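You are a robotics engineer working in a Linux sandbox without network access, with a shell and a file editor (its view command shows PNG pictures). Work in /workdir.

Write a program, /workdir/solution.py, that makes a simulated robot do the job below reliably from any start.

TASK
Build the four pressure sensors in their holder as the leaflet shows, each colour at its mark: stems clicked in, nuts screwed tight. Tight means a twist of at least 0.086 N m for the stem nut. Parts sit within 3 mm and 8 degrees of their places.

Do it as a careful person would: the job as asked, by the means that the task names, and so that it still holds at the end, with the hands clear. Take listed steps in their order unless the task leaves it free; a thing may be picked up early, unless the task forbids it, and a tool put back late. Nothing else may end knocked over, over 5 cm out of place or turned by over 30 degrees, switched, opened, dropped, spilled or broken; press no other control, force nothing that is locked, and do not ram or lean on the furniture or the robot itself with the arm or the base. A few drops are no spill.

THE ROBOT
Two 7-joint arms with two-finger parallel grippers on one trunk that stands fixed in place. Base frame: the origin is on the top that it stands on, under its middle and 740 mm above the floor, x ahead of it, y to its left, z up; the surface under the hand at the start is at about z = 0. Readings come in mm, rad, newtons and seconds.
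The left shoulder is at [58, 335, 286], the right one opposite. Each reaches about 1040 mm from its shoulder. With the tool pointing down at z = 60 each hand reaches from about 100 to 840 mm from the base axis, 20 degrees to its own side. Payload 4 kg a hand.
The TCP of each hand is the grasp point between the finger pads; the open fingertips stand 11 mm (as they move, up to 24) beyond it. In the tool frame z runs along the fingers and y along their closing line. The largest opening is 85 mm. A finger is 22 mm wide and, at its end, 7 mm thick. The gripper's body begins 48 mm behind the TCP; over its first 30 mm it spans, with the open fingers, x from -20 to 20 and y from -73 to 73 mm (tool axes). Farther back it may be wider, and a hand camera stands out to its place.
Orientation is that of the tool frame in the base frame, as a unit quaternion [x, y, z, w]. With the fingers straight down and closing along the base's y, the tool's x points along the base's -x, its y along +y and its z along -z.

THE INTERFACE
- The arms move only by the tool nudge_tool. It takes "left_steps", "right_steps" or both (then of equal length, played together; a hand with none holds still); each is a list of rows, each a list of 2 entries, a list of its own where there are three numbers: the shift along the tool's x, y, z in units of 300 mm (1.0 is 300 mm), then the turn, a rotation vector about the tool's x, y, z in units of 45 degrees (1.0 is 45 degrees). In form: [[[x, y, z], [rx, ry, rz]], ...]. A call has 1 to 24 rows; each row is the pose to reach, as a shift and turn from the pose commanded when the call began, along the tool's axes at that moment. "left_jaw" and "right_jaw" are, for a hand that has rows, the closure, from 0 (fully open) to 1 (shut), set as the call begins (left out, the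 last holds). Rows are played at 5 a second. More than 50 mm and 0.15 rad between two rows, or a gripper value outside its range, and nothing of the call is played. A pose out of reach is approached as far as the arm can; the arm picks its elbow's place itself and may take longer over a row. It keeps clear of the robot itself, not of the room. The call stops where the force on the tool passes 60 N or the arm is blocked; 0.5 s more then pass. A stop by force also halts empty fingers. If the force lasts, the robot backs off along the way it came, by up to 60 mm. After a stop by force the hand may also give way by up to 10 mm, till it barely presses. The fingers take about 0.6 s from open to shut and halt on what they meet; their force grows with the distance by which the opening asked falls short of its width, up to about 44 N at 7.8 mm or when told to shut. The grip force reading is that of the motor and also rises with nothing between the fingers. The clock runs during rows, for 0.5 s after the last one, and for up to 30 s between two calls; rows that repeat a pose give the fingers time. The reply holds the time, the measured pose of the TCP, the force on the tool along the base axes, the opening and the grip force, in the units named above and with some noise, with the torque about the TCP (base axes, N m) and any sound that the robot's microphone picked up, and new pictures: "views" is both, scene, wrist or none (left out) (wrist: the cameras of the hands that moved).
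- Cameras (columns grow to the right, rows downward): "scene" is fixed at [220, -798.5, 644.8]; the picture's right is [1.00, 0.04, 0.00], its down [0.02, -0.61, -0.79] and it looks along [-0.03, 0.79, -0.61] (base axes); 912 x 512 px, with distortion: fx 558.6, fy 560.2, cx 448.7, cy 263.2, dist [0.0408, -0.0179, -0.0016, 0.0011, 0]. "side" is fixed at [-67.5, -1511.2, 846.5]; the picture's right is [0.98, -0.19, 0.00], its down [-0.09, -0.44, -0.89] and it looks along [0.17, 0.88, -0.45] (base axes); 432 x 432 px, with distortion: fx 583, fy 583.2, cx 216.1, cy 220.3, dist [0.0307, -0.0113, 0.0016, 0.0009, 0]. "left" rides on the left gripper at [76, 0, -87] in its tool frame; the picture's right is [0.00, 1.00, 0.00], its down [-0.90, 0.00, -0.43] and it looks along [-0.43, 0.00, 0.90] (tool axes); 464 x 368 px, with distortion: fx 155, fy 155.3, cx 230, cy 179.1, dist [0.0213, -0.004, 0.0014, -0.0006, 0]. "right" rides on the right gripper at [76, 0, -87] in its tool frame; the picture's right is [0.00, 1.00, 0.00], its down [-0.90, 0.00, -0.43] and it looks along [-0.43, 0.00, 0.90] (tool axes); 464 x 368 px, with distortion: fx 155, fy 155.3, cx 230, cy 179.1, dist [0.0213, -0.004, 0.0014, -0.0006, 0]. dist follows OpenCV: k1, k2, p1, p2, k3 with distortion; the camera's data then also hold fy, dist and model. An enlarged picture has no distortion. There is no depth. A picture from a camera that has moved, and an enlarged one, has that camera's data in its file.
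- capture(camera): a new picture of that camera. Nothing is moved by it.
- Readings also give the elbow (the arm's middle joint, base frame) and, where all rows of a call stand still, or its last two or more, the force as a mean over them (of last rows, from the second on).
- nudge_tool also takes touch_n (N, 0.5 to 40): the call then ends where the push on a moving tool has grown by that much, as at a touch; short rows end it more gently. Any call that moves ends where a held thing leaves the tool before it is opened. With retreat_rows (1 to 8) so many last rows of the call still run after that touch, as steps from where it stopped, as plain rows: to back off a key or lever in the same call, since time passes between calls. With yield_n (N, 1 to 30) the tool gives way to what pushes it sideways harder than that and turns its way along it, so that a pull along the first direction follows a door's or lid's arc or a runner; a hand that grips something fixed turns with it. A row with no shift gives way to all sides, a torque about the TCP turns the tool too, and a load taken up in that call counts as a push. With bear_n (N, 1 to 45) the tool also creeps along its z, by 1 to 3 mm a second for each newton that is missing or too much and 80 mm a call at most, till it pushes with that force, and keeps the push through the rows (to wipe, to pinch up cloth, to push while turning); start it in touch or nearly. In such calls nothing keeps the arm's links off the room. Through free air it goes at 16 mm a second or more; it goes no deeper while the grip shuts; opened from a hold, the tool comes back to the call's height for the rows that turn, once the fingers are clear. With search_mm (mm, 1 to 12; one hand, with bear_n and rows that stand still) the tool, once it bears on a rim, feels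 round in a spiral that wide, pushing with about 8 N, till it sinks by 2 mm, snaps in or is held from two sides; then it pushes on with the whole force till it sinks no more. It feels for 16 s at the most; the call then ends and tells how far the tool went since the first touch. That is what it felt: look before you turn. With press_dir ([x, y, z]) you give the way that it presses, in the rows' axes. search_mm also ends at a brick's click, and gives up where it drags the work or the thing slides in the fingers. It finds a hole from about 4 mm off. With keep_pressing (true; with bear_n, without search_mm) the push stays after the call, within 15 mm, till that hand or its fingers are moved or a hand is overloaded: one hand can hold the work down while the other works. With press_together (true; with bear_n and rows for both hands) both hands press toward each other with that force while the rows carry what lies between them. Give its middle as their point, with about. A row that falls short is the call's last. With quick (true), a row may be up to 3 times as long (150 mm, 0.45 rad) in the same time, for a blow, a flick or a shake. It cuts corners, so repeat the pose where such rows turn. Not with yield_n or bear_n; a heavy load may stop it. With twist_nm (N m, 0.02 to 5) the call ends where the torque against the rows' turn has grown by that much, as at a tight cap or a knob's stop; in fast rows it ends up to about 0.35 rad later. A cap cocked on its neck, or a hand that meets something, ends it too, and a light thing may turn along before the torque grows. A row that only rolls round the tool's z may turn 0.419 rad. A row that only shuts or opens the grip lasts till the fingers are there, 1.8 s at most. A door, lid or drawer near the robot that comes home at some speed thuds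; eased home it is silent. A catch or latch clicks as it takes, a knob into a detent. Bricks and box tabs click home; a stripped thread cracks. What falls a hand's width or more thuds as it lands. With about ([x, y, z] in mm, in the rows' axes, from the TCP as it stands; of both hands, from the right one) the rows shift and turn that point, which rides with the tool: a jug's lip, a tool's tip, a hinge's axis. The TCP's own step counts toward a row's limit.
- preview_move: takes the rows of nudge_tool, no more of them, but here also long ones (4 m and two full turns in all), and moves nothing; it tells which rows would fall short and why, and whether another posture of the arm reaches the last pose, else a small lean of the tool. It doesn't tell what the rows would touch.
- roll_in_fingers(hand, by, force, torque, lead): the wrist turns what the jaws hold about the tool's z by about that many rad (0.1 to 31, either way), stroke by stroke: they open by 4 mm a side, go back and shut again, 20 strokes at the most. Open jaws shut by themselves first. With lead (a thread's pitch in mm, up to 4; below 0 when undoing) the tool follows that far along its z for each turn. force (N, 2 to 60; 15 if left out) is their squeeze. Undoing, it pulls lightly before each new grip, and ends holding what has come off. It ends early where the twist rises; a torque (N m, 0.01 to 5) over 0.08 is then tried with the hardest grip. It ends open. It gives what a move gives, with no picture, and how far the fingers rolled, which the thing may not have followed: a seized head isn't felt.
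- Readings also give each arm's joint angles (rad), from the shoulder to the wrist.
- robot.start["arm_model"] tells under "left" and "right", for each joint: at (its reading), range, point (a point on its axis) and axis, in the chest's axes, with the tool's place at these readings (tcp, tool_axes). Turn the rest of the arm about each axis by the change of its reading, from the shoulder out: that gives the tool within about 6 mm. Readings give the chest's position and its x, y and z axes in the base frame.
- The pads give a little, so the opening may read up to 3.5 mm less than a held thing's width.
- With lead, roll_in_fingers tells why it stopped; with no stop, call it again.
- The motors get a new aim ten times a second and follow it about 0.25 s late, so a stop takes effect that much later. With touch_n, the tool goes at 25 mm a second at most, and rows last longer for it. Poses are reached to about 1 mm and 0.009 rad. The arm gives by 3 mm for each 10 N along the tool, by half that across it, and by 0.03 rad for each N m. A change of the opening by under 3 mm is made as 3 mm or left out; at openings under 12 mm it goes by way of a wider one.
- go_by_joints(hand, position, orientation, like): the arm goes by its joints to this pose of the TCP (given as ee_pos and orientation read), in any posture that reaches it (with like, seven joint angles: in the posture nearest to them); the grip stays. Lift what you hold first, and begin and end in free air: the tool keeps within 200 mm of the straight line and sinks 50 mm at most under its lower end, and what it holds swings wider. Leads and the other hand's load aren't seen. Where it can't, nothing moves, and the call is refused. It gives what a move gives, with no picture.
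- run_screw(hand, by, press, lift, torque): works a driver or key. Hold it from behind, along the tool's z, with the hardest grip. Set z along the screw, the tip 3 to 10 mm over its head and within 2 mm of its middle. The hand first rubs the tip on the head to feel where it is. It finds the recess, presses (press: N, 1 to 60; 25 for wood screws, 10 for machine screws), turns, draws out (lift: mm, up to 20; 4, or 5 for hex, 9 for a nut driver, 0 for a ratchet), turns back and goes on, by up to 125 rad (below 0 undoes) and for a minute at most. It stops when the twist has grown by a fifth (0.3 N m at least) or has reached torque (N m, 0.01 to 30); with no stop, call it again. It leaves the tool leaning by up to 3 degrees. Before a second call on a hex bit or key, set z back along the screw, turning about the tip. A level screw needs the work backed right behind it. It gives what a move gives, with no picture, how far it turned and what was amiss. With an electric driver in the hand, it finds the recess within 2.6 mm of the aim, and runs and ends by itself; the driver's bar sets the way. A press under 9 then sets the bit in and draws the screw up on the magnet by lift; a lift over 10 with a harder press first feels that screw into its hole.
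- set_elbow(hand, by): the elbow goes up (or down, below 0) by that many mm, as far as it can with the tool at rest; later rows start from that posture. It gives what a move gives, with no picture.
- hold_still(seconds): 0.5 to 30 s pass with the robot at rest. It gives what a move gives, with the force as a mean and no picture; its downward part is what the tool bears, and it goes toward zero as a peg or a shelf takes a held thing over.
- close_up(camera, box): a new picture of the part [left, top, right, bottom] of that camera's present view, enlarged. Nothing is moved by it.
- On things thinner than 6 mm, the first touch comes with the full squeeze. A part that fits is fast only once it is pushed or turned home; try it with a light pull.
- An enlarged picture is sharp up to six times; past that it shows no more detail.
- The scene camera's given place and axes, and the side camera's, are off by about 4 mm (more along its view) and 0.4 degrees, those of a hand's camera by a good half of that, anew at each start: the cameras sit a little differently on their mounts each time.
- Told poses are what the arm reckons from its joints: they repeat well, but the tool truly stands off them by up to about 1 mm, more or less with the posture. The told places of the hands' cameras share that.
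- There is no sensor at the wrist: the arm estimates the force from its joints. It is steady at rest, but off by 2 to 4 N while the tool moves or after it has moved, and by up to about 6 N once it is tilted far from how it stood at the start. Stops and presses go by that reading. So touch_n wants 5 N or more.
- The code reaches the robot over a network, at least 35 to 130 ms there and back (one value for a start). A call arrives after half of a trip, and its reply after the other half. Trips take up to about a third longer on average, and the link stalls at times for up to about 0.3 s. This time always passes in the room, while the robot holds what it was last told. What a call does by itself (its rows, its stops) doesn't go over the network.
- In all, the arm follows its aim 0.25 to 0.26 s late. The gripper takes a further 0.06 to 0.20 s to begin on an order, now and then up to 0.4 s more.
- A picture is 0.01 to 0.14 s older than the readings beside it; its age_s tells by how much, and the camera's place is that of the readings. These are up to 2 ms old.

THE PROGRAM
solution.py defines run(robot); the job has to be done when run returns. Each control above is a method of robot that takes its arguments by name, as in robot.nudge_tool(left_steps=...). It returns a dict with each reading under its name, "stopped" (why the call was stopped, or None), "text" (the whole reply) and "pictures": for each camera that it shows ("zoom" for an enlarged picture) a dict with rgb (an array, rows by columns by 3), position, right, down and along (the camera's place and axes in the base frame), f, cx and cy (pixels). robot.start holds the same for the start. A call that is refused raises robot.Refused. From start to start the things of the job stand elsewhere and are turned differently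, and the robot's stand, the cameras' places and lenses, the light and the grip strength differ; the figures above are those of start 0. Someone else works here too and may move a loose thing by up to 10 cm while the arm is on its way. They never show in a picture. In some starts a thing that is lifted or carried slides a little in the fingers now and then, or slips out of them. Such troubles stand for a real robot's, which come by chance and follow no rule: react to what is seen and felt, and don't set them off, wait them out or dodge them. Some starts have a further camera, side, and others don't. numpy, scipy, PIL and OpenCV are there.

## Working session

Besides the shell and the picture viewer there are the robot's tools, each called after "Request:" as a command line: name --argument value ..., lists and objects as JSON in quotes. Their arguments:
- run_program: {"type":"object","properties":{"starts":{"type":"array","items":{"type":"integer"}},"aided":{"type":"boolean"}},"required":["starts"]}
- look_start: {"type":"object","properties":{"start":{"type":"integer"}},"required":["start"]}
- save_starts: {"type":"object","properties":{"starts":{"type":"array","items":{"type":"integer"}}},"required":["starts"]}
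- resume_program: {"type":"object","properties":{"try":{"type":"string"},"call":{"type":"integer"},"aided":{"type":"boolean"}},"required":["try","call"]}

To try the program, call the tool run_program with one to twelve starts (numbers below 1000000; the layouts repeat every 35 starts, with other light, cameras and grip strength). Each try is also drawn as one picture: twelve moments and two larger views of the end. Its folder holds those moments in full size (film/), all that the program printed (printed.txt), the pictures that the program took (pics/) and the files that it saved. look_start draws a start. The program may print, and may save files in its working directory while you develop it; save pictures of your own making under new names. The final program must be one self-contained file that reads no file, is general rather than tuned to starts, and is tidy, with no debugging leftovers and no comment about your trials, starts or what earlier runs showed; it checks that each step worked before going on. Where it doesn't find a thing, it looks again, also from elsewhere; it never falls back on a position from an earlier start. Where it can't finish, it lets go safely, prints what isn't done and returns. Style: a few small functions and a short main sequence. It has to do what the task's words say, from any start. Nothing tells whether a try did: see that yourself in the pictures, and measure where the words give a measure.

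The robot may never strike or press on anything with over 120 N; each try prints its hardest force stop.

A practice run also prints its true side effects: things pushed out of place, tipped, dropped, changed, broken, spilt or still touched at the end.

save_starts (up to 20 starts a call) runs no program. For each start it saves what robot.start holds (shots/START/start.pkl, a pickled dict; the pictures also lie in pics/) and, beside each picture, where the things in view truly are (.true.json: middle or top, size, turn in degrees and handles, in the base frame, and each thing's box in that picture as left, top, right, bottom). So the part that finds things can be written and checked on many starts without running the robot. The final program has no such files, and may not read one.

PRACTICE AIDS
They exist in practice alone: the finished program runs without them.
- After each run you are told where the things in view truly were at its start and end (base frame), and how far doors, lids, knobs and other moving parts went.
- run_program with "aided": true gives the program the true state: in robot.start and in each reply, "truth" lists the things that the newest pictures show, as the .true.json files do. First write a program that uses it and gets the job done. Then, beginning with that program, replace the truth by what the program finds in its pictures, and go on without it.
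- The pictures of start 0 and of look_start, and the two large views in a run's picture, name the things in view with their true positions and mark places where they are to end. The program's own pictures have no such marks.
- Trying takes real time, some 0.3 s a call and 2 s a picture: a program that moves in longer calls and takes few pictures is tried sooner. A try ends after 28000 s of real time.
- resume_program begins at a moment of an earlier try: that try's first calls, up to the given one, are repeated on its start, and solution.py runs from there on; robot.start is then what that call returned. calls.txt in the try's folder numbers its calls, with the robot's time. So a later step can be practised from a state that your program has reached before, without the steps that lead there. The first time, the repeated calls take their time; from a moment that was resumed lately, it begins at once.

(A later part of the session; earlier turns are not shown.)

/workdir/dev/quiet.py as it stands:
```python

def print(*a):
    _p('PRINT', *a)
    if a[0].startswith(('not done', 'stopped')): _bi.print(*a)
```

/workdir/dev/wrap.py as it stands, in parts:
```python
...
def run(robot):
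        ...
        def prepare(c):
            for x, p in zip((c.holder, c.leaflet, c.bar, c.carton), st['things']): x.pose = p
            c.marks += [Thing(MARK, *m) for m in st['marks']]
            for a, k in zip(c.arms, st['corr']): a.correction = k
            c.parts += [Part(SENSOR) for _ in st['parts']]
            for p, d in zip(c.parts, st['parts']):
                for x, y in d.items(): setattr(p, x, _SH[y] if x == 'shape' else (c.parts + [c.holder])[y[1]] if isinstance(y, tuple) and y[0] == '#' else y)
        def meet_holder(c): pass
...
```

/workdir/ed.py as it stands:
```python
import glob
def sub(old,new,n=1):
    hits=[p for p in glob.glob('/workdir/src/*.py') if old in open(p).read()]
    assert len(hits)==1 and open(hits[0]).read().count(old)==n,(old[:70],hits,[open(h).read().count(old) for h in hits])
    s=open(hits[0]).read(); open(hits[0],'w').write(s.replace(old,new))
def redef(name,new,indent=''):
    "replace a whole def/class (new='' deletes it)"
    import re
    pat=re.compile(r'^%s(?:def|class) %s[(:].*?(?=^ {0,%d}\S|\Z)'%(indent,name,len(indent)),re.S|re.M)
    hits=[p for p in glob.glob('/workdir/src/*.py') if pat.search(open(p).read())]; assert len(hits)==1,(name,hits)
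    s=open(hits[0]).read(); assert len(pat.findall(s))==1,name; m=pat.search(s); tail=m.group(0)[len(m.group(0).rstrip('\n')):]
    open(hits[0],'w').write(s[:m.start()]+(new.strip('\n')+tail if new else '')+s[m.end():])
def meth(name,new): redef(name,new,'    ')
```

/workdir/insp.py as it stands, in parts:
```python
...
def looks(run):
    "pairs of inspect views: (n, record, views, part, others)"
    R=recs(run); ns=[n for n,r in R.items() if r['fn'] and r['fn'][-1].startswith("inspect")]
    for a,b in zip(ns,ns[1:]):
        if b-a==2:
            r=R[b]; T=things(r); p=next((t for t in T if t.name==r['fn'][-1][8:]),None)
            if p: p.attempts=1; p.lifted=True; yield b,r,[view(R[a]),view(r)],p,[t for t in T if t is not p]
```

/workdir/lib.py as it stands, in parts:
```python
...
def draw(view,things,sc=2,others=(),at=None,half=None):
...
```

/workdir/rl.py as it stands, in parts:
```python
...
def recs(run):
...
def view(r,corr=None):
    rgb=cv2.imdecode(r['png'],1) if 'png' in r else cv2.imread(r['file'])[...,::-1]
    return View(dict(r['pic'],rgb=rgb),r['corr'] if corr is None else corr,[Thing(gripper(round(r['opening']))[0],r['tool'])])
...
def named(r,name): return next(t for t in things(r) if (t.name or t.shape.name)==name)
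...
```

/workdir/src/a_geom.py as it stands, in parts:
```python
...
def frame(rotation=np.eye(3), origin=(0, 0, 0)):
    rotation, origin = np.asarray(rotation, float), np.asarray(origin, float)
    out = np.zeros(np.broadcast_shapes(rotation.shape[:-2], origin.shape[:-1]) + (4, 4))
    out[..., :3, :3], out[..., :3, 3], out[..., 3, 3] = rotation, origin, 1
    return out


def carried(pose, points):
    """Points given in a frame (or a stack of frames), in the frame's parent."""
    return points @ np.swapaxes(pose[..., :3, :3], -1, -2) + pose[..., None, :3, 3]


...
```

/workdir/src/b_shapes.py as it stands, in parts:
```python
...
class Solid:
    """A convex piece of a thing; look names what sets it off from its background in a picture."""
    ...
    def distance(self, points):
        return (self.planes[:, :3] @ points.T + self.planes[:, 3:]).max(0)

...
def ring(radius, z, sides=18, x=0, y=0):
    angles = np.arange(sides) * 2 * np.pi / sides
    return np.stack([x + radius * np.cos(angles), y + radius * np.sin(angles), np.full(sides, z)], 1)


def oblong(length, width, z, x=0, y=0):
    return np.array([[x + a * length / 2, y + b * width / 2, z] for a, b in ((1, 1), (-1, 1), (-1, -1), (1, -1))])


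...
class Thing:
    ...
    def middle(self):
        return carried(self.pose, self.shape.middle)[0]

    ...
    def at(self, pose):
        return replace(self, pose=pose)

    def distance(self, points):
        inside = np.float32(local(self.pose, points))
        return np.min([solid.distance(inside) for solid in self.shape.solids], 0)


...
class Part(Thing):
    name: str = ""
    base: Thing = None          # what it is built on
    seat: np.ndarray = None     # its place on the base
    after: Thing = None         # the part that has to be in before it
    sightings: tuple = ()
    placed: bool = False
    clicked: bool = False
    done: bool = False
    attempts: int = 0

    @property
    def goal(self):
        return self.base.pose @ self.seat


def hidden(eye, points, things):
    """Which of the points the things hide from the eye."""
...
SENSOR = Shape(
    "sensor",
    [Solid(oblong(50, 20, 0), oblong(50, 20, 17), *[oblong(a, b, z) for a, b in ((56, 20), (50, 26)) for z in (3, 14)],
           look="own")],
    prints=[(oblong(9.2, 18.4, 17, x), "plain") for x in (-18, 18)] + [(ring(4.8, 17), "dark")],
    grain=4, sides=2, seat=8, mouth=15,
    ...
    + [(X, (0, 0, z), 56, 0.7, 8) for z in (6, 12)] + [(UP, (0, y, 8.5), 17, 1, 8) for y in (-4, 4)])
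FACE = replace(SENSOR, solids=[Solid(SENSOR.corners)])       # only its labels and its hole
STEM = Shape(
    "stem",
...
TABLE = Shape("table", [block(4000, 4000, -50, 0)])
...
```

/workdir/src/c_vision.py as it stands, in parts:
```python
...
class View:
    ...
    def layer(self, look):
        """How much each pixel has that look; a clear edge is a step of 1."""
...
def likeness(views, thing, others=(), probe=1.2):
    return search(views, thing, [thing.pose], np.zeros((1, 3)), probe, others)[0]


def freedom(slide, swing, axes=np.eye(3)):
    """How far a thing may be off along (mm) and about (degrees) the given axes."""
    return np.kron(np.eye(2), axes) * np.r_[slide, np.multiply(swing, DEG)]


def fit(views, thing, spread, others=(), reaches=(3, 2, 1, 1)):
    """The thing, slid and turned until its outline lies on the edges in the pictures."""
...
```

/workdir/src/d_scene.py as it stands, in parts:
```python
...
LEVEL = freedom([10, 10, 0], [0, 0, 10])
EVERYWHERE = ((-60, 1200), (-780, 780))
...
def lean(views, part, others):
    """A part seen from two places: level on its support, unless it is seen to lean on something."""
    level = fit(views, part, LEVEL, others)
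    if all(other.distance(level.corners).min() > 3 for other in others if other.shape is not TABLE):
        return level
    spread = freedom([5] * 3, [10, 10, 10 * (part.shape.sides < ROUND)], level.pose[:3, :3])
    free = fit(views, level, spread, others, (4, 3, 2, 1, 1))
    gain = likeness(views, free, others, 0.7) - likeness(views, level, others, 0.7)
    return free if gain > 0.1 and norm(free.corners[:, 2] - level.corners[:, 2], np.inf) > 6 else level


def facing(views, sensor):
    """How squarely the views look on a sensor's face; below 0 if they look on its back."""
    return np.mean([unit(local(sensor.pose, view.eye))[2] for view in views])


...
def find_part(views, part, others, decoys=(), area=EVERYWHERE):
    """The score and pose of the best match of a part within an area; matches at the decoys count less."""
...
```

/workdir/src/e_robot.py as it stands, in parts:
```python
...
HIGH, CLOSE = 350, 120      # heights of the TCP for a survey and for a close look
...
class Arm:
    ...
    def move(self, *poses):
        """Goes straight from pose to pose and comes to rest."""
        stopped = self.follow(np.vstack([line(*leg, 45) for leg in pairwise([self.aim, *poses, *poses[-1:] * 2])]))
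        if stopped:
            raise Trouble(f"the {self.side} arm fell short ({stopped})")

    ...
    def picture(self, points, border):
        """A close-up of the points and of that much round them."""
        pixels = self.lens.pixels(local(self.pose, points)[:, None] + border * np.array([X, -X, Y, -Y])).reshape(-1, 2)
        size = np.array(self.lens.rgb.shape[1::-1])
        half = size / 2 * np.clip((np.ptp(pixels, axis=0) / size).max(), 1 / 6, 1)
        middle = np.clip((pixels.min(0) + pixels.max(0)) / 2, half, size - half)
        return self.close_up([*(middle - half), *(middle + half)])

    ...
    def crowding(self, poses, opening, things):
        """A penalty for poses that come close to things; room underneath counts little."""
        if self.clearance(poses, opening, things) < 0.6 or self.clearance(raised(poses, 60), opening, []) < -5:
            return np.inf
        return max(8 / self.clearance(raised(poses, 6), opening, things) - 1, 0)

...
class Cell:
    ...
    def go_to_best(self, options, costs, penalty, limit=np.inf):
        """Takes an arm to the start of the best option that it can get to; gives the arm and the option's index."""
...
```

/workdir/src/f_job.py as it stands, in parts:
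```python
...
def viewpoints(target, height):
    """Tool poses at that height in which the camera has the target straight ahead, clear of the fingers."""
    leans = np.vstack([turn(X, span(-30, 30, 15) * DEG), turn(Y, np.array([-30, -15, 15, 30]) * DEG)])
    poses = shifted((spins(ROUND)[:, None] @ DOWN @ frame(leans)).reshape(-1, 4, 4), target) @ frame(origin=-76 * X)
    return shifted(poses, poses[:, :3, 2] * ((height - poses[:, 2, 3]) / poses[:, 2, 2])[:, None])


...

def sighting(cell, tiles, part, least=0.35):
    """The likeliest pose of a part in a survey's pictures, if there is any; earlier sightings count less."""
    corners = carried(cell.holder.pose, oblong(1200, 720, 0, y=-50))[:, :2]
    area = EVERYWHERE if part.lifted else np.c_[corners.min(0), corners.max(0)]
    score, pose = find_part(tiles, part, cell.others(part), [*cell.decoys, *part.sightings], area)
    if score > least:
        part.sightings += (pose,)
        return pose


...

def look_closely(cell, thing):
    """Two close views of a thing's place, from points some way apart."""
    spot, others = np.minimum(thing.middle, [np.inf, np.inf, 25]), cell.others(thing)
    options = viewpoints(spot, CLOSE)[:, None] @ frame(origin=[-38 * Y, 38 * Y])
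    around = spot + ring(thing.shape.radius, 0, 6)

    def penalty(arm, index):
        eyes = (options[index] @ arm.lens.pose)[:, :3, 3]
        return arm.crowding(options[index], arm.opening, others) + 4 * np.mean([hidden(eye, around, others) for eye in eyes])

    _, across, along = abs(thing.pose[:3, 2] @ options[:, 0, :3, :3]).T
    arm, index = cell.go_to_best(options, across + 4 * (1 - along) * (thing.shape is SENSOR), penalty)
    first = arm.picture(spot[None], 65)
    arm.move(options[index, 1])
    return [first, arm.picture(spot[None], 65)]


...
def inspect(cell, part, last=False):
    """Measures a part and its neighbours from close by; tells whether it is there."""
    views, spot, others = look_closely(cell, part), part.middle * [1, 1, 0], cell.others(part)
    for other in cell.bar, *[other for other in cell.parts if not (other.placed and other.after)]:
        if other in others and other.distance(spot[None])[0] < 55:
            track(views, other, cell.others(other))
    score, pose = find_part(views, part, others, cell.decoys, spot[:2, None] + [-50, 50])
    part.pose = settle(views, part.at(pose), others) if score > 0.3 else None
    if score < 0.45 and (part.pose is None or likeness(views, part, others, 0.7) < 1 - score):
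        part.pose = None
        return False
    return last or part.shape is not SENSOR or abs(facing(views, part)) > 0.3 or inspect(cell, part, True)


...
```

```bash
cd /workdir && cat rl.py insp.py lib.py fake.py; cat src/c_vision.py
```

```text
from lib import *
import glob,os,json
SH={x.name:x for x in (SENSOR,STEM,NUT,GROMMET,HOLDER,BAR,CARTON,LEAFLET,MARK,TABLE,TRUNK,COLUMN)}
def recs(run):
    out={}
    for p in sorted(glob.glob('runs/%s/log*.pkl'%run)):
        f=open(p,'rb')
        while True:
            try: r=pickle.load(f)
            except (EOFError,pickle.UnpicklingError): break
            r['run']=run; out[r['n']]=r
    fs=sorted(glob.glob('runs/%s/pics/*_zoom.png'%run),key=lambda p:int(os.path.basename(p).split('_')[0]))
    for r,p in zip(out.values(),fs): r['file']=p
    return out
def view(r,corr=None):
    rgb=cv2.imdecode(r['png'],1) if 'png' in r else cv2.imread(r['file'])[...,::-1]
    return View(dict(r['pic'],rgb=rgb),r['corr'] if corr is None else corr,[Thing(gripper(round(r['opening']))[0],r['tool'])])
def things(r): return [Part(SH[s],p,c,name=n) for s,p,c,n in r['things']]
def named(r,name): return next(t for t in things(r) if (t.name or t.shape.name)==name)
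def err(r,t):
    c=[x for x in r['truth'] or [] if x['name']==NAMES.get(t.shape.name)]
    return min((t.middle-x['centre'] for x in c),key=norm) if c else np.full(3,np.nan)
from rl import *
def looks(run):
    "pairs of inspect views: (n, record, views, part, others)"
    R=recs(run); ns=[n for n,r in R.items() if r['fn'] and r['fn'][-1].startswith("inspect")]
    for a,b in zip(ns,ns[1:]):
        if b-a==2:
            r=R[b]; T=things(r); p=next((t for t in T if t.name==r['fn'][-1][8:]),None)
            if p: p.attempts=1; p.lifted=True; yield b,r,[view(R[a]),view(r)],p,[t for t in T if t is not p]
import glob as _g
for _f in sorted(_g.glob('/workdir/src/*.py')): exec(compile(open(_f).read(),_f,'exec'))
import pickle,time,sys
from data import survey as survey_log,truth
from montage import montage
np.set_printoptions(precision=2,suppress=True,linewidth=170)
def draw(view,things,sc=2,others=(),at=None,half=None):
    im=cv2.resize(np.uint8(view.rgb[...,::-1]),None,fx=sc,fy=sc,interpolation=cv2.INTER_CUBIC)
    for t in things:
        if t is None or t.pose is None: continue
        for look,p,o,seen in view.outline(t,[x for x in others if x is not t]):
            for (u,v),k in zip(view.pixels(p),seen):
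                if abs(u)<5000 and abs(v)<5000: cv2.circle(im,(int(((u+.5)*sc-.5)*16),int(((v+.5)*sc-.5)*16)),16,(255,255,0) if k else (255,0,255),-1,cv2.LINE_AA,4)
    if at is not None:
        u,v=view.pixels(np.array(at,float)); im=cv2.getRectSubPix(im,(2*half,2*half),(float(u*sc),float(v*sc)))
    return im
def load_views(s):
    L=survey_log(s); corr={}
    for h in ('left','right'):
        corr[h]=pickle.load(open('tmp/padcorr.pkl','rb'))[2*s+(h=='right')]
    V={k:[View(P,corr[P['hand']],[Thing(gripper(85)[0],frame(P['R'],P['p']))]) for P in L if P['tag']==k] for k in('wide','tile')}
    return V['wide'],V['tile'],corr
NAMES={'sensor':'wheel sensor','stem':'sensor stem','grommet':'rubber grommet','nut':'stem nut'}
def scene(s):
    S={x.name:x for x in (SENSOR,STEM,NUT,GROMMET,HOLDER,BAR,CARTON,LEAFLET,MARK)}
    return [Thing(S[n],p,c) for n,p,c in pickle.load(open('tmp/scene%d.pkl'%s,'rb'))]
Thing.__repr__=Part.__repr__=lambda s:getattr(s,'name','') or s.colour+' '+s.shape.name
Shape.__repr__=lambda s:s.name
# offline stand-in for the robot: ideal kinematics, no pictures
from lib import *
class Fake:
    class Refused(Exception): pass
    def __init__(s,n):
        s.start=pickle.load(open('shots/%d/start.pkl'%n,'rb')); s.r=dict(s.start); s.rows=0; s.cell=None; s.trace=[]
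    def capture(s,camera): return s.start
    def preview_move(s,**k): return {'text':'ok'}
    def go_by_joints(s,hand,**k):
        a=s.cell.arms[hand=="right"]; print("  GO_BY_JOINTS from",a.pose[:3,3]); put(a,a.parking); return s.r
    def nudge_tool(s,**k):
        s.r=dict(s.r,text='',stopped=None)
        for i,h in enumerate(('left','right')):
            if h+'_steps' not in k: continue
            st=np.array(k[h+'_steps']); assert len(st)<=24; s.rows+=len(st)
            T=frame(Rot.from_quat(s.r[h+'_orientation']).as_matrix(),s.r[h+'_ee_pos'])
            P=T@frame(Rot.from_rotvec(st[:,1]*45*DEG).as_matrix(),st[:,0]*300); A=np.vstack([T[None],P]); s.trace+=list(P)
            assert gap_between(A[1:],A[:-1]).max()<50 and angle_between(A[1:],A[:-1]).max()<0.15,(gap_between(A[1:],A[:-1]).max(),angle_between(A[1:],A[:-1]).max())
            L=s.cell.arms[i].links
            s.r[h+'_ee_pos']=list(P[-1,:3,3]); s.r[h+'_orientation']=list(Rot.from_matrix(P[-1,:3,:3]).as_quat()); s.r[h+"_elbow"]=L.forward(L.postures(P[-1]))[0]; s.r[h+'_joint angles']=[0]*6+[L.roll_sign*L.postures(P[-1])[-1]]
            if h+'_jaw' in k: s.r[h+'_opening']=85*(1-k[h+'_jaw'])
        return s.r
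def make(n):
    f=Fake(n); c=f.cell=Cell(f); T=scene(n)
    for t in T:
        for x in (c.holder,c.leaflet,c.bar,c.carton):
            if x.shape is t.shape: x.pose=t.pose
    c.marks=[t for t in T if t.shape is MARK]
    for m,x in zip(c.marks,POCKETS): c.parts.append(Part(SENSOR,None,m.colour,False,m.colour+' sensor',c.holder,frame(turn(UP,90*DEG),(x,0,8))))
    for sh,se in list(product((STEM,GROMMET,NUT),c.parts)): c.parts.append(Part(sh,None,'dark' if sh is GROMMET else se.colour,False,se.colour+' '+sh.name,se,raised(frame(),sh.seat-8)))
    for p in c.parts:
        t=next((t for t in T if t.shape is p.shape and t.colour==p.colour),None)
        if t: p.pose=t.pose; T.remove(t)
    for a in c.arms: a.move(raised(a.pose,350-a.pose[2,3])); a.move(*a.crossing(a.aim,a.parking,False),a.parking)
    return c
def from_rec(run,n):
    import rl
    R=rl.recs(run); r=R[min(k for k in R if k>=n)]; c=make(int(run[9:])%35)
    for s,p,col,name in r['things']:
        for x in (c.holder,c.leaflet,c.bar,c.carton):
            if x.shape.name==s: x.pose=p
        for x in c.parts:
            if name and x.name==name.replace("sensor's ",''): x.pose=p
    return c,{p.name:p for p in c.parts}
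def put(arm,pose,opening=None):
    r=arm.cell.robot.r; h=arm.side; L=arm.links
    r[h+'_ee_pos']=list(pose[:3,3]); r[h+'_orientation']=list(Rot.from_matrix(pose[:3,:3]).as_quat()); r[h+"_elbow"]=L.forward(L.postures(pose))[0]; r[h+'_joint angles']=[0]*6+[L.roll_sign*L.postures(pose)[-1]]
    if opening is not None: r[h+'_opening']=opening
    arm.cell.readings=r; arm.aim=pose


# ---------------------------------------------------------------- pictures

HUES = {"red": (-3, 22), "yellow": (-83, 14), "green": (-148, 22), "blue": (125, 32), "wood": (-55, 13),
        "brass": (-72, 22)}


class View:
    """An undistorted picture with its camera's pose; screens are the things known to stand in it."""

    def __init__(self, picture, correction=np.eye(4), screens=()):
        axes = Rot.from_matrix(np.stack([picture[name] for name in ("right", "down", "along")], 1)).as_matrix()
        self.pose = frame(axes, picture["position"]) @ correction
        self.f, self.centre = picture["f"], np.array([picture["cx"], picture["cy"]]) - 0.33
        self.rgb, self.screens, self.layers = np.float32(picture["rgb"]), list(screens), {}

    @property
    def eye(self):
        return self.pose[:3, 3]

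    def pixels(self, points):
        inside = local(self.pose, points)
        return np.float32(inside[..., :2] * (self.f / np.maximum(inside[..., 2:], 1e-3)) + self.centre)

    def shows(self, points, margin=0):
        pixels = self.pixels(points)
        return ((pixels >= margin) & (pixels <= np.array(self.rgb.shape[1::-1]) - 1 - margin)).all(-1)

    def sample(self, image, points):
        """The image at a table of points; nan outside the picture."""
        return cv2.remap(image, self.pixels(points), None, cv2.INTER_LINEAR, borderValue=(np.nan,) * 3)

    def layer(self, look):
        """How much each pixel has that look; a clear edge is a step of 1."""
        if not self.layers:
            smooth = cv2.GaussianBlur(self.rgb, (0, 0), 0.7)
            tints = (smooth[::4, ::4] + 1).reshape(-1, 3)
            tints /= tints.mean(1, keepdims=True)
            cast = np.median(tints[np.ptp(tints, axis=1) <= max(0.3, np.ptp(tints, axis=1).min())], 0)
            burnt = np.clip((smooth[..., 1:2] - 225) / 25, 0, 1)
            red, green, blue = cv2.split(np.log(smooth / (cast + burnt * (1 - cast)) + 8))
            strength, self.hue = cv2.cartToPolar(red - green, blue - green, angleInDegrees=True)
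            light = 3 * np.log(cv2.transform(smooth, np.full((1, 3), 1 / 3)) + 8)
            self.layers = {"vivid": np.clip((strength - 0.15) / 0.3, 0, 1), "light": light, "dark": -light}
            self.layers["plain"] = 1 - self.layers["vivid"]
        if look not in self.layers:
            hue, width = HUES[look]
            self.layers[look] = self.layers["vivid"] * np.clip((width - abs(wrap(self.hue - hue, 360))) / 6 + 0.5, 0, 1)
        return self.layers[look]

    @cached_property
    def creases(self):
        """The direction of sharp edges at each pixel, as a vector of twice their angle that is short where there are none."""
        down, right = np.gradient(self.layer("light") - cv2.GaussianBlur(self.layer("light"), (0, 0), 3))
        tensor = cv2.GaussianBlur(np.dstack([right ** 2 - down ** 2, 2 * right * down, right ** 2 + down ** 2]), (0, 0), 1.2)
        return tensor[..., :2] / (tensor[..., 2:] + 0.025 ** 2)

    def contrast(self, look, points, outward):
        """How much more of the look there is inside than outside.

        A deep colour also shows against a paler one, and rubber against any dark grey, by the sharpness of its edge."""
        def sides(name, outward=outward):
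            return [self.sample(self.layer(name), points + side * outward) for side in (-1, 1)]

        if look == "any":
            return abs(self.contrast("light", points, outward))
        if look == "rubber":
            (x, y), (inside, outside) = unit(outward @ self.pose[:3, :2]).T, sides("plain", 1.6 * unit(outward))
            sharp = (self.sample(self.creases, points) * np.c_[x * x - y * y, 2 * x * y]).sum(-1).clip(0) ** 3
            return sharp * inside * np.clip(0.5 + 1.7 * outside + np.subtract(*sides("dark", 1.6 * unit(outward))), 0, 1)
        inside, outside = sides(look.split()[-1])
        shade = self.contrast("dark", points, outward).clip(0) if "deep" in look else 0
        return np.clip(inside - outside + inside * outside * shade, -1, 1)

    def outline(self, thing, others=()):
        """A thing's edges, look by look: points on them, the outward directions there, and which are in sight."""
        eye, solids, edges = local(thing.pose, self.eye), thing.shape.solids, {}
        loops = [(solid.rim(eye), solid.look, solid) for solid in solids if solid.look]
        loops += [(loop, look, None) for loop, look in thing.shape.prints
                  if unit(np.cross(*(loop[1:3] - loop[0]))) @ unit(eye - loop[0]) > 0.5 * (thing.shape is GROMMET)]
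        for loop, look, owner in loops:
            sides = np.roll(loop, -1, 0) - loop
            lengths = np.r_[0, np.cumsum(norm(np.cross(sides, unit(eye - loop)), axis=1) + 1e-6)]
            places = np.interp(np.arange(0.5, lengths[-1] / thing.shape.grain) * thing.shape.grain, lengths,
                               np.arange(len(lengths)))
            index = places.astype(int) % len(loop)
            points = loop[index] + (places % 1)[:, None] * sides[index]
            outward = unit(np.cross(sides[index], eye - points))
            bare = np.ones(len(points), bool)
            for solid in solids:
                if owner and solid.look and solid is not owner:
                    bare &= ~solid.hides(eye, points + 0.7 * outward, -np.inf)
            edges.setdefault(thing.look if look == "own" else look, []).append(np.hstack([points, outward])[bare])
        for look, found in edges.items():
            found = np.vstack(found)
            points, outward = carried(thing.pose, found[:, :3]), found[:, 3:] @ thing.pose[:3, :3].T
            seen = ~self.hidden(np.vstack([points + outward, points - outward]), others).reshape(2, -1).any(0)
            if len(points):
                yield look, points, outward, seen

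    def hidden(self, points, others=()):
        return hidden(self.eye, points, [*self.screens, *others])

    def edge(self, look, points, outward, reach):
        """How far outward of each point the picture shows that edge, how clearly, and a pixel's size there."""
        pixel = np.median(local(self.pose, points)[:, 2]) / self.f
        steps = np.linspace(-1, 1, 21) * max(reach, 2 * pixel)
        near = max(0.8 * pixel, steps[1] - steps[0]) * outward
        line = points + steps[:, None, None] * outward
        slope = norm(self.sample(self.rgb, line + near) - self.sample(self.rgb, line - near), axis=2)
        strength = np.nan_to_num(slope / (slope + 40) * np.clip(2 * self.contrast(look, line, 2.5 * near), 0, 1))
        peak = strength.max(0)
        weights = np.maximum(strength - 0.75 * peak, 0) + 1e-9
        return steps @ weights / weights.sum(0), np.clip(peak / 0.15 - 0.3, 0, 1), pixel


def search(views, thing, poses, shifts, probe, others=()):
    """Of the poses, each moved by each of the shifts, the one whose outline shows best, and its score (1 at most)."""
    best = -1.0, None
    for pose in poses:
        edges = [(view.contrast(look, points + shifts[:, None], probe * outward), seen)
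                 for view in views for look, points, outward, seen in view.outline(thing.at(pose), others)]
        if edges:
            contrasts, seen = map(np.hstack, zip(*edges))
            pictured = np.isfinite(contrasts)
            count = 0.65 * pictured[:, seen].sum(1) + 0.35 * np.maximum(pictured.sum(1), len(seen) / len(views))
            scores = np.nansum(contrasts[:, seen], 1) / count
            if scores.max() > best[0]:
                best = scores.max(), shifted(pose, shifts[scores.argmax()])
    return best


def likeness(views, thing, others=(), probe=1.2):
    return search(views, thing, [thing.pose], np.zeros((1, 3)), probe, others)[0]


def freedom(slide, swing, axes=np.eye(3)):
    """How far a thing may be off along (mm) and about (degrees) the given axes."""
    return np.kron(np.eye(2), axes) * np.r_[slide, np.multiply(swing, DEG)]


def fit(views, thing, spread, others=(), reaches=(3, 2, 1, 1)):
    """The thing, slid and turned until its outline lies on the edges in the pictures."""
    used = np.zeros(6)
    for reach in reaches:
        rows, middle = [np.zeros((0, 9))], thing.middle
        for view in views:
            for look, points, outward, seen in view.outline(thing, others):
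                gaps, clear, pixel = view.edge(look, points, outward, reach)
                rates = np.hstack([outward, np.cross(points - middle, outward)]) @ spread
                rows.append(np.c_[rates, gaps, clear * seen, np.full(len(gaps), 0.15 + 0.5 * abs(pixel))])
        rows, step = np.vstack(rows), np.zeros(6)
        rates, (gaps, clear, noise) = rows[:, :6], rows[:, 6:].T
        for tolerance in (1, 0.5, 0.25, 0.1):
            weights = clear / noise ** 2 / (1 + ((gaps - rates @ step) / (noise + tolerance * reach)) ** 2) ** 2
            step = np.linalg.solve((rates.T * weights) @ rates + np.eye(6), rates.T @ (weights * gaps) - used)
        used += step
        move = spread @ step
        thing = thing.at(frame(Rot.from_rotvec(move[3:]).as_matrix(), middle + move[:3]) @ shifted(thing.pose, -middle))
    return thing


def pad_faces(opening):
    """The light side faces of both fingers, which the hand's camera sees."""
    end = fingertip(opening) - 4.52
    faces = [oblong(34.07, 5.1, 11, 34.07 / 2 - end, side * (opening / 2 + 4.13)) @ turn(Y, 90 * DEG).T for side in (-1, 1)]
    return Shape("pads", [Solid(*faces, np.zeros((1, 3)))], prints=[(face, "light") for face in faces], grain=1.2)


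def calibrate(views, tool, opening):
    """What has to be added to the told pose of a hand's camera for the fingers to show where they are."""
    pads = Thing(pad_faces(opening), tool)
    for view in views:
        view.screens.clear()
    for shifts in grid(*[span(-9, 9, 0.8)] * 3), grid([0], [0], span(-5, 5, 0.2)):
        pose = search(views, pads, [pads.pose], shifts @ tool[:3, :3].T, 0.6)[1]
        pads = fit(views, pads.at(frame(tool[:3, :3], pose[:3, 3])), freedom([3] * 3, [0.3] * 3), reaches=(0.8, 0.5, 0.3))
    return inv(views[0].pose) @ tool @ inv(pads.pose) @ views[0].pose
```

```bash
cd /workdir && cat > tmp/a.py <<'E'
from insp import *
ims=[]
for n,r,views,p,others in looks('031_start50'):
    if n in (141,214):
        ims+= [draw(v,[],1) for v in views]
    if n>214: break
cv2.imwrite('tmp/m.png',np.vstack([np.hstack(ims[:2]),np.hstack(ims[2:])]))
E
python3 - < tmp/a.py; ./ev 031_start50 1200 1700 130 | grep -v "seen 0.[23]" | head -70
```

```text
1203 < seen 0.93 red stem  [220. 0.6 6.4] ax[0.5 -0.86 -0.1 ] 
1215 < carry [379. 176.5 16. ],True 
1231 > build_in green stem
1240 < seen 0.94 green stem  [434.7 -164.7 6.4] ax[0.87 -0.49 -0.1 ] 
1254 < carry [379.8 36.1 16. ],True 
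1268 > build_in blue stem
1273 < seen 0.97 blue stem  [369.2 -195.4 34. ] ax[0. 0. 1.] 
1282 < carry [379.7 -33.9 16. ],True 
1296 > build_in red grommet
1301 < seen 0.97 red grommet  [154.9 440.6 4.5] ax[0. 0. 1.] 
1310 < carry [380.8 175.2 28. ],True 
1324 > build_in green grommet
1336 < find_part green grommet 0.37 [283.4 188.9 4.5] ax[0. 0. 1.]
1388 < find_part green grommet 0.46 [285. 184.1 4.5] ax[0. 0. 1.]
1394 < seen 0.41 green grommet  [311.9 171.4 8.9] ax[1. -0.09 0. ] 
1394 < find_part green grommet 0.39 [376.1 -109.1 8.9] ax[-0.01 -1. 0. ]
1403 < find_part green grommet 0.37 [419.2 -90.9 12.5] ax[0. 0. 1.]
1408 < find_part green grommet 0.34 [320.6 142.4 8.9] ax[1. 0.06 0. ]
1408 TROUBLE it is not to be seen
1408 > build_in blue grommet
1414 < seen 0.93 blue grommet  [476.8 89.1 4.5] ax[0. 0. 1.] 
1424 < carry [380.5 -34.4 28. ],True 
1437 > build_in green grommet
1485 < find_part green grommet 0.46 [424.4 -15.6 8.9] ax[1. -0.09 0. ]
1490 < find_part green grommet 0.36 [310.7 167.1 8.9] ax[1. -0.09 0. ]
1495 < find_part green grommet 0.34 [424.5 -61.8 8.9] ax[1. -0.05 0. ]
1495 < find_part green grommet 0.34 [424.5 -61.8 8.9] ax[1. -0.05 0. ]
1495 TROUBLE it is not to be seen
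1495 > build_in green grommet
1556 < find_part green grommet 0.39 [428.4 56. 8.9] ax[1. -0.02 0. ]
1561 < find_part green grommet 0.36 [428.5 86.1 8.9] ax[1. -0. 0.]
1566 < find_part green grommet 0.36 [425.3 227.3 16.9] ax[1. -0. 0.]
1575 < find_part green grommet 0.35 [316.6 135. 8.9] ax[1. -0. 0.]
1575 TROUBLE it is not to be seen
1575 > build_in green grommet
1628 < find_part green grommet 0.44 [424.7 191.4 16.9] ax[1. -0.05 0. ]
1634 < find_part green grommet 0.34 [430. 157.5 8.9] ax[1. -0. 0.]
1634 < find_part green grommet 0.34 [430. 157.5 8.9] ax[1. -0. 0.]
1634 < find_part green grommet 0.34 [430. 157.5 8.9] ax[1. -0. 0.]
1634 TROUBLE it is not to be seen
1634 > build_in green grommet
1687 < find_part green grommet 0.45 [427.6 163. 8.9] ax[1. -0. 0.]
1694 < find_part green grommet 0.40 [322.8 -90. 8.9] ax[1. 0.05 0. ]
1699 < find_part green grommet 0.35 [427.4 -64.1 8.9] ax[1. -0.02 0. ]
1699 < find_part green grommet 0.35 [427.4 -64.1 8.9] ax[1. -0.02 0. ]
1699 TROUBLE it is not to be seen
1699 > build_in green grommet
```

View /workdir/tmp/m.png

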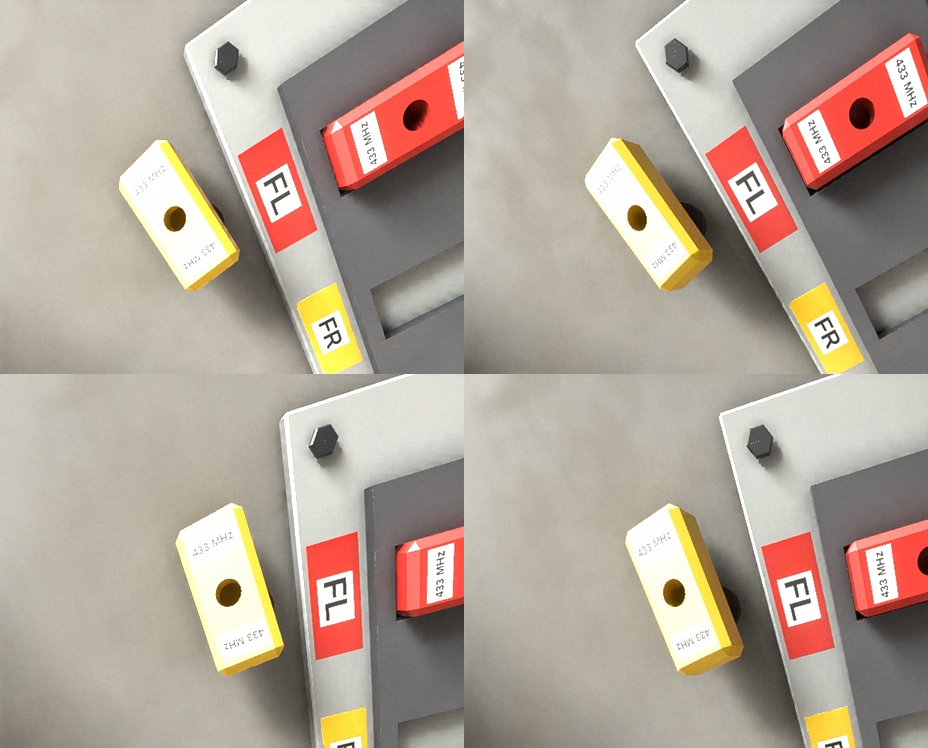

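```bash
cd /workdir && cat > tmp/a.py <<'E'
from insp import *
L=[x for x in islice(looks('031_start50'),90) if x[3].name=='yellow sensor' and norm(x[3].middle[:2]-[289,187])<40]
print([x[0] for x in L])
pickle.dump([x[0] for x in L],open('tmp/c50.pkl','wb'))
n,r,views,p,others=L[1]
v=views[0]
for u,w in (215,200),(200,180),(215,173),(240,245),(245,265),(255,200),(150,200),(330,20),(400,350),(380,355): print((u,w),v.rgb[w-1:w+2,u-1:u+2].mean((0,1)),v.layer('yellow')[w,u])
n,r,views,p,others=L[0]
v=views[0]
for u,w in (160,200),(190,238),(150,180),(100,200): print((u,w),v.rgb[w-1:w+2,u-1:u+2].mean((0,1)),v.layer('yellow')[w,u])
ims=[]
for n,r,views,p,others in L[:4]:
    s,pose=find_part(views,p,others,(),(p.middle*[1,1,0])[:2,None]+[-50,50])
    level=fit(views,p.at(pose),LEVEL,others)
    spread = freedom([5] * 3, [10, 10, 10], level.pose[:3, :3])
    free = fit(views, level, spread, others, (4, 3, 2, 1, 1))
    print(n,s,level.middle,likeness(views,level,others,.7),free.middle,free.pose[:3,2],likeness(views,free,others,.7))
    ims.append(np.vstack([draw(v,[free],2,others,free.middle,170) for v in views]))
cv2.imwrite('tmp/m.png',np.hstack(ims))
E
python3 - < tmp/a.py
```

```text
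[141, 214]
(215, 200) [254.   254.33 240.33] 0.0
(200, 180) [237.22 237.   237.33] 0.0
(215, 173) [253.44 253.89 252.56] 0.0
(240, 245) [254.89 254.78 232.22] 0.0
(245, 265) [254.44 254.44 254.22] 0.0
(255, 200) [254.22 244.    87.33] 1.0
(150, 200) [187.44 180.33 163.78] 0.0
(330, 20) [153.78 149.67 139.44] 0.0
(400, 350) [80.44 77.67 73.  ] 0.0
(380, 355) [112.22 110.44 108.11] 0.0
(160, 200) [253.78 254.67 254.67] 0.0
(190, 238) [254.44 254.33 249.11] 0.0
(150, 180) [248.44 247.89 245.22] 0.0
(100, 200) [200.56 191.89 176.89] 0.0
141 0.27631203085575007 [286.61 187.81   8.5 ] 0.15909867761022756 [287.32 187.99  17.79] [ 0.21 -0.25 -0.95] 0.48398039612589006
214 0.31052803968582354 [288.19 187.01   8.5 ] 0.20286005596781884 [287.08 187.57  16.09] [ 0.09 -0.25 -0.96] 0.4727271556854248
```

View /workdir/tmp/m.png

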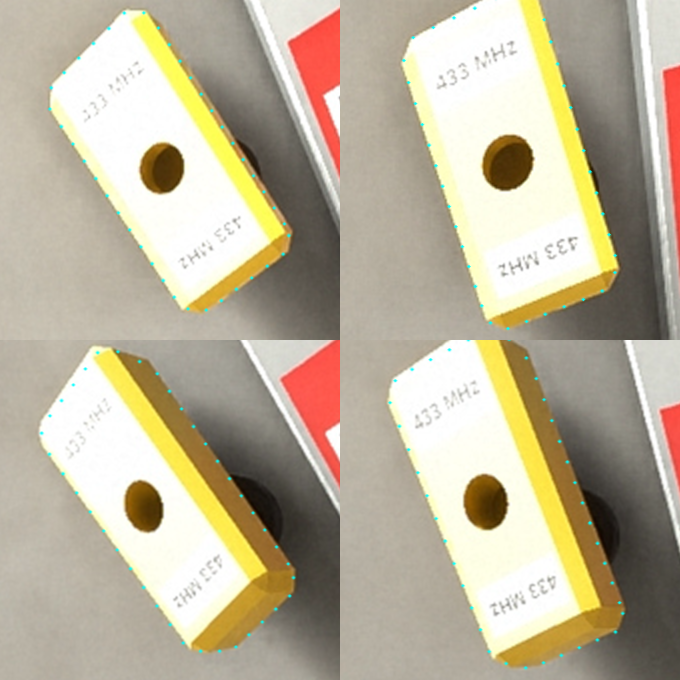

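```bash
cd /workdir && cat > tmp/a.py <<'E'
from ed import *
redef('sighting','''
def sighting(cell, tiles, part, least=0.35):
    """The likeliest pose of a part in a survey's pictures; earlier sightings count less until none is left to try."""
    corners = carried(cell.holder.pose, oblong(1200, 720, 0, y=-50))[:, :2]
    area = EVERYWHERE if part.lifted else np.c_[corners.min(0), corners.max(0)]
    score, pose = find_part(tiles, part, cell.others(part), [*cell.decoys, *part.sightings], area)
    part.sightings = (*part.sightings, pose) if score > least else ()
    return pose if score > least else None
''')
redef('look_closely','''
def look_closely(cell, thing, fruitless=()):
    """Two close views of a thing's place, from points some way apart and away from the fruitless ones."""
    spot, others = np.minimum(thing.middle, [np.inf, np.inf, 25]), cell.others(thing)
    options = viewpoints(spot, CLOSE)[:, None] @ frame(origin=[-38 * Y, 38 * Y])
    eyes, around = (options @ cell.arms[0].lens.pose)[..., :3, 3], spot + ring(thing.shape.radius, 0, 6)

    def penalty(arm, index):
        screened = np.mean([hidden(eye, around, others) for eye in eyes[index]])
        return arm.crowding(options[index], arm.opening, others) + 4 * screened

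    _, across, along = abs(thing.pose[:3, 2] @ options[:, 0, :3, :3]).T
    stale = sum(np.exp(-(norm(eyes.mean(1) - eye, axis=1) / 60) ** 2) for eye in fruitless)
    arm, index = cell.go_to_best(options, across + 4 * (1 - along) * (thing.shape is SENSOR) + 2 * stale, penalty)
    first = arm.picture(spot[None], 65)
    arm.move(options[index, 1])
    return [first, arm.picture(spot[None], 65)]
''')
sub("look_closely(cell, part), part.middle","look_closely(cell, part, part.fruitless), part.middle")
sub("""        part.pose = None
        return False
""","""        part.pose, part.fruitless = None, (*part.fruitless, *[view.eye for view in views])
        return False
""")
sub("""    sightings: tuple = ()
""","""    sightings: tuple = ()       # poses in which surveys have suggested it
    fruitless: tuple = ()       # camera places from which it has been looked for in vain
""")
sub("""    if all(other.distance(level.corners).min() > 3 for other in others if other.shape is not TABLE):
        return level
""","""    if all(min(*other.distance(level.corners), *level.distance(other.corners)) > 3
           for other in others if other.shape is not TABLE):
        return level
""")
E
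python3 - < tmp/a.py; cat > tmp/a.py <<'E'
from insp import *
HOLE=replace(FACE,prints=FACE.prints[-1:],grain=2); LAB=replace(FACE,prints=FACE.prints[:2])
for run in sorted(glob.glob('runs/028_*')+glob.glob('runs/03[01]_*')):
    run=run[5:]; out=[]
    try:
      R=recs(run); ns=sorted(R)
      for n,r,views,p,others in looks(run):
        if p.shape is not SENSOR: break
        nx=R[ns[ns.index(n)+1]]
        if not nx['fn'][-1].startswith('pick'): continue
        q=named(nx,p.name)
        f=facing(views,q); front=q if f>0 else q.at(q.pose@SENSOR.flip)
        out.append('%s%+.1f h%.2f l%.2f'%(q.colour[0],f,likeness(views,Thing(HOLE,front.pose),others,.7),likeness(views,Thing(LAB,front.pose),others,.7)))
    except Exception as e: out.append(repr(e)[:30])
    print(run,' | '.join(out))
E
python3 - < tmp/a.py
```

```text
028_start17 r+1.0 h1.00 l0.92 | r+0.9 h1.00 l0.93 | y+1.0 h1.00 l0.96 | y+0.4 h0.49 l0.18 | y+0.9 h0.97 l0.96 | g+1.0 h1.00 l0.98 | g+1.0 h1.00 l0.96 | b+1.0 h1.00 l0.96 | b+1.0 h1.00 l0.99
028_start19 r+1.0 h1.00 l0.98 | r+1.0 h1.00 l0.98 | y+1.0 h1.00 l0.98 | y+1.0 h1.00 l0.96 | g+1.0 h1.00 l0.91 | g+1.0 h1.00 l0.98 | b+1.0 h1.00 l0.99 | b+1.0 h0.79 l0.33 | b+1.0 h1.00 l0.98
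028_start20 r+1.0 h1.00 l0.98 | r+1.0 h1.00 l0.98 | r+1.0 h1.00 l0.99 | y+1.0 h1.00 l0.97 | y+0.9 h1.00 l0.97 | g+1.0 h1.00 l0.96 | g+1.0 h1.00 l0.94 | b+1.0 h1.00 l0.96 | b+1.0 h1.00 l0.98
028_start21 r+1.0 h1.00 l0.98 | r+1.0 h0.84 l0.47 | y+1.0 h1.00 l0.92 | y-1.0 h0.00 l-0.04 | y-0.5 h0.01 l0.00 | g+1.0 h1.00 l1.00 | g+1.0 h0.82 l0.61 | b+1.0 h1.00 l1.00 | b-0.4 h-0.03 l-0.16
030_start36 r+1.0 h1.00 l0.93 | y+1.0 h1.00 l0.97 | g+1.0 h1.00 l0.98 | b+1.0 h1.00 l0.99
030_start41 r+1.0 h1.00 l0.95 | r+1.0 h1.00 l0.99 | y+0.9 h1.00 l0.52 | g+1.0 h1.00 l0.95 | b+1.0 h1.00 l0.94
030_start43 r+1.0 h1.00 l0.97 | y+1.0 h1.00 l0.95 | g+1.0 h1.00 l0.97 | b+1.0 h1.00 l0.97
030_start46 r+1.0 h1.00 l0.92 | y+1.0 h1.00 l0.98 | g+1.0 h1.00 l0.97 | b+1.0 h1.00 l0.97
030_start47 r+1.0 h1.00 l0.94 | y+1.0 h1.00 l0.99 | g+1.0 h1.00 l0.97 | b+1.0 h1.00 l0.93
030_start64 r+1.0 h1.00 l0.97 | y+1.0 h1.00 l0.96 | y+0.9 h0.43 l0.95 | g+1.0 h1.00 l0.92 | b+1.0 h1.00 l0.95
030_start65 r+1.0 h1.00 l0.97 | y+1.0 h1.00 l0.97 | g+1.0 h1.00 l0.95 | b+1.0 h1.00 l0.98
030_start66 r+1.0 h1.00 l0.96 | y+1.0 h1.00 l0.86 | g+1.0 h1.00 l0.92 | b+1.0 h1.00 l0.90
030_start67 r+1.0 h1.00 l0.98 | r+0.8 h0.91 l0.94 | y+1.0 h1.00 l0.92 | g+1.0 h1.00 l1.00 | b+1.0 h1.00 l0.98
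030_start68 r+1.0 h1.00 l1.00 | y+1.0 h1.00 l0.92 | g+1.0 h1.00 l0.96 | b+1.0 h1.00 l0.97
030_start69 r+1.0 h1.00 l0.93 | y+1.0 h1.00 l0.99 | g+1.0 h1.00 l0.98 | b+1.0 h1.00 l1.00
030_start95 r+1.0 h1.00 l0.97 | y+1.0 h1.00 l0.95 | g+1.0 h1.00 l0.95 | b+1.0 h1.00 l0.97
031_start35 r+1.0 h1.00 l0.96 | r+0.9 h1.00 l0.75 | y+0.9 h1.00 l0.61 | g+1.0 h1.00 l0.96 | b+1.0 h1.00 l0.95
031_start38 r+1.0 h1.00 l0.98 | y+1.0 h1.00 l0.88 | y+0.9 h1.00 l0.92 | g+1.0 h1.00 l0.97 | b+1.0 h1.00 l0.98
031_start39 r+1.0 h1.00 l0.98 | y+1.0 h1.00 l0.97 | y+1.0 h1.00 l0.98 | g+1.0 h1.00 l0.97 | b+1.0 h1.00 l0.89
031_start40 r+1.0 h1.00 l0.92 | y+1.0 h1.00 l0.87 | g+1.0 h1.00 l0.96 | b+1.0 h1.00 l0.96
031_start44 r+1.0 h1.00 l0.99 | y+1.0 h1.00 l0.70 | g+1.0 h1.00 l0.97 | b+1.0 h1.00 l0.96
031_start49 r+1.0 h1.00 l0.99 | y+1.0 h1.00 l0.93 | g+1.0 h1.00 l0.96 | b+1.0 h1.00 l0.99 | b+1.0 h1.00 l0.99
031_start50 r+1.0 h1.00 l0.96 | r+1.0 h1.00 l0.99 | y+1.0 h1.00 l0.98 | g+1.0 h1.00 l0.98 | b+1.0 h1.00 l0.99
031_start51 r+1.0 h1.00 l0.99 | y+1.0 h1.00 l0.98 | g+1.0 h1.00 l0.97 | b+1.0 h1.00 l0.99
031_start52 r+1.0 h1.00 l0.89 | y+1.0 h1.00 l0.97 | g+1.0 h1.00 l0.99 | b+1.0 h1.00 l0.96
031_start54 r+1.0 h1.00 l0.93 | y+1.0 h1.00 l0.91 | g+1.0 h1.00 l0.93 | b+1.0 h1.00 l0.94 | b+1.0 h1.00 l0.99
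031_start55 r+1.0 h1.00 l0.97 | y+1.0 h1.00 l0.96 | g+1.0 h1.00 l0.96 | b+1.0 h1.00 l0.96
031_start56 r+1.0 h1.00 l0.98 | r+0.9 h1.00 l0.99 | y+1.0 h1.00 l0.89 | g+1.0 h1.00 l0.98 | b+1.0 h1.00 l0.96
```

```bash
cd /workdir && cat > tmp/a.py <<'E'
from ed import *
sub("""FACE = replace(SENSOR, solids=[Solid(SENSOR.corners)])       # only its labels and its hole
""","""FACE = replace(SENSOR, solids=[Solid(SENSOR.corners)],
               prints=SENSOR.prints + 3 * SENSOR.prints[-1:])       # its labels and, with like weight, its hole
""")
E
python3 - < tmp/a.py; grep -n "195\.[0-9]" runs/031_start50/calls.txt | head -3 | cut -c1-200; ls runs/031_start50/state_1??.pkl; cat dev/fast.py; cat dev/chaos.py; ls dev
```

```text
136:136 195.8 s nudge_tool
992:992 1195.7 s set_elbow
993:993 1195.8 s preview_move
runs/031_start50/state_121.pkl
runs/031_start50/state_136.pkl

def screw(cell, part):
    arm, tool = stand_over(cell, part, NUT.seat + 11, 25, 50 * DEG)
    if arm.lower(tool) > 3: raise Trouble("the fingers did not get round it")
    arm.grip(12.5); ok = arm.squeeze >= 5; arm.grip(25)
    if not ok:
        part.placed = False
        raise Trouble("it is not on its stem")
    part.pose = part.goal
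_press = press
def press(cell, part):
    if part.shape is not NUT: _press(cell, part)
_MAXT = 22

_MAXT = 70
_rng = np.random.default_rng()
_move, _drops = Arm.move, {}
def _chaos(self, *poses):
    part = self.part
    if part and _S['fn'][-1].startswith('carry') and _drops.get(part.name, 0) < 1 and norm((poses[-1] @ self.hold - part.goal)[:2, 3]) < 5:
        rows = np.vstack([line(*leg, 20) for leg in pairwise([self.aim, *poses])])
        d = norm(((rows @ self.hold) - part.goal)[:, :2, 3], axis=1); want = _rng.uniform(0, 1) ** 1.3 * 110
        k = max(int(np.argmax(d <= want)) if (d <= want).any() else len(d) - 1, 1)
        if (rows[k] @ self.hold)[2, 3] > 25:
            _drops[part.name] = _drops.get(part.name, 0) + 1
            _move(self, *rows[:k])
            self.part = None; part.pose = self.pose @ self.hold
            _p('CHAOS drop', part.name, 'at', local(part.goal, part.pose[:3, 3]))
            rest = [*rows[k:k + 3 * int(_rng.integers(0, 3)) + 1]]
            if rest[-1][2, 3] < self.aim[2, 3] - 5: rest = [self.aim]
            self.follow(rest + rest[-1:] * 2, **{f"{self.side}_jaw": float(np.clip(1 - (self.opening + 6) / 85, 0, 1))})
            raise Trouble("it slipped out of the fingers")
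    _move(self, *poses)
Arm.move = _chaos
chaos.py
fast.py
full.py
gromdata.py
probe.py
quiet.py
wrap.py
```

```bash
cd /workdir && sed -i "s/isinstance(y, tuple) and y\[0\] == '#'/isinstance(y, tuple) and len(y) and isinstance(y[0], str)/" dev/wrap.py && echo /workdir/runs/031_start50/state_136.pkl > tmp/resume.txt && ./mk dev/fast.py dev/quiet.py
```

```text
stopped: smoke not done: everything calls 11 sim 0 real 0 cpu 0 {} 1608 solution.py
```

Request:
resume_program --try "031_start50" --call 136

```text
start 50: the program ran to its end; ended at 1054 s after 532 calls; force stops 0; side effects: none; picture: runs/032_start50/film.png
truly, at the start (base frame, mm): wheel sensor middle [182.0, 148.0, 9.0], turned -179.0 degrees; rubber grommet middle [156.0, 441.0, 5.0], turned 174.0 degrees; wheel sensor middle [241.0, 242.0, 9.0], turned 18.0 degrees; rubber grommet middle [286.0, -88.0, 5.0], turned 30.0 degrees; wheel sensor middle [458.0, 231.0, 9.0], turned -105.0 degrees; rubber grommet middle [477.0, 89.0, 5.0], turned 94.0 degrees; wheel sensor middle [365.0, 390.0, 9.0], turned -174.0 degrees; rubber grommet middle [298.0, 183.0, 5.0], turned -53.0 degrees; sensor stem middle [308.0, -241.0, 6.0], turned -45.0 degrees; stem nut middle [245.0, -90.0, 11.0], turned -75.0 degrees; sensor stem middle [363.0, -341.0, 6.0], turned -136.0 degrees; stem nut middle [283.0, -271.0, 11.0], turned 165.0 degrees; sensor stem middle [435.0, -165.0, 6.0], turned -99.0 degrees; stem nut middle [85.0, -205.0, 11.0], turned -93.0 degrees; sensor stem middle [370.0, -195.0, 34.0], turned -90.0 degrees; stem nut middle [207.0, -113.0, 11.0], turned 11.0 degrees
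truly, at the end (base frame, mm): wheel sensor middle [380.0, 174.0, 17.0], turned 90.0 degrees; rubber grommet middle [380.0, 174.0, 33.0], turned -150.0 degrees; wheel sensor middle [381.0, 105.0, 17.0], turned -90.0 degrees; rubber grommet middle [381.0, 105.0, 33.0], turned 33.0 degrees; wheel sensor middle [380.0, 35.0, 17.0], turned -90.0 degrees; rubber grommet middle [380.0, -35.0, 33.0], turned 88.0 degrees; wheel sensor middle [380.0, -35.0, 17.0], turned 90.0 degrees; rubber grommet middle [379.0, 35.0, 33.0], turned -62.0 degrees; sensor stem middle [380.0, 174.0, 43.0], turned -76.0 degrees; stem nut middle [380.0, 174.0, 54.0], turned -72.0 degrees; sensor stem middle [381.0, 105.0, 43.0], turned 149.0 degrees; stem nut middle [381.0, 105.0, 54.0], turned 135.0 degrees; sensor stem middle [380.0, 35.0, 43.0], turned -30.0 degrees; stem nut middle [380.0, 35.0, 54.0], turned 15.0 degrees; sensor stem middle [380.0, -35.0, 43.0], turned -72.0 degrees; stem nut middle [380.0, -35.0, 54.0], turned 45.0 degrees
not done: nothing
calls 532 sim 1054 real 745 cpu 29 {'build_in': 28}
```

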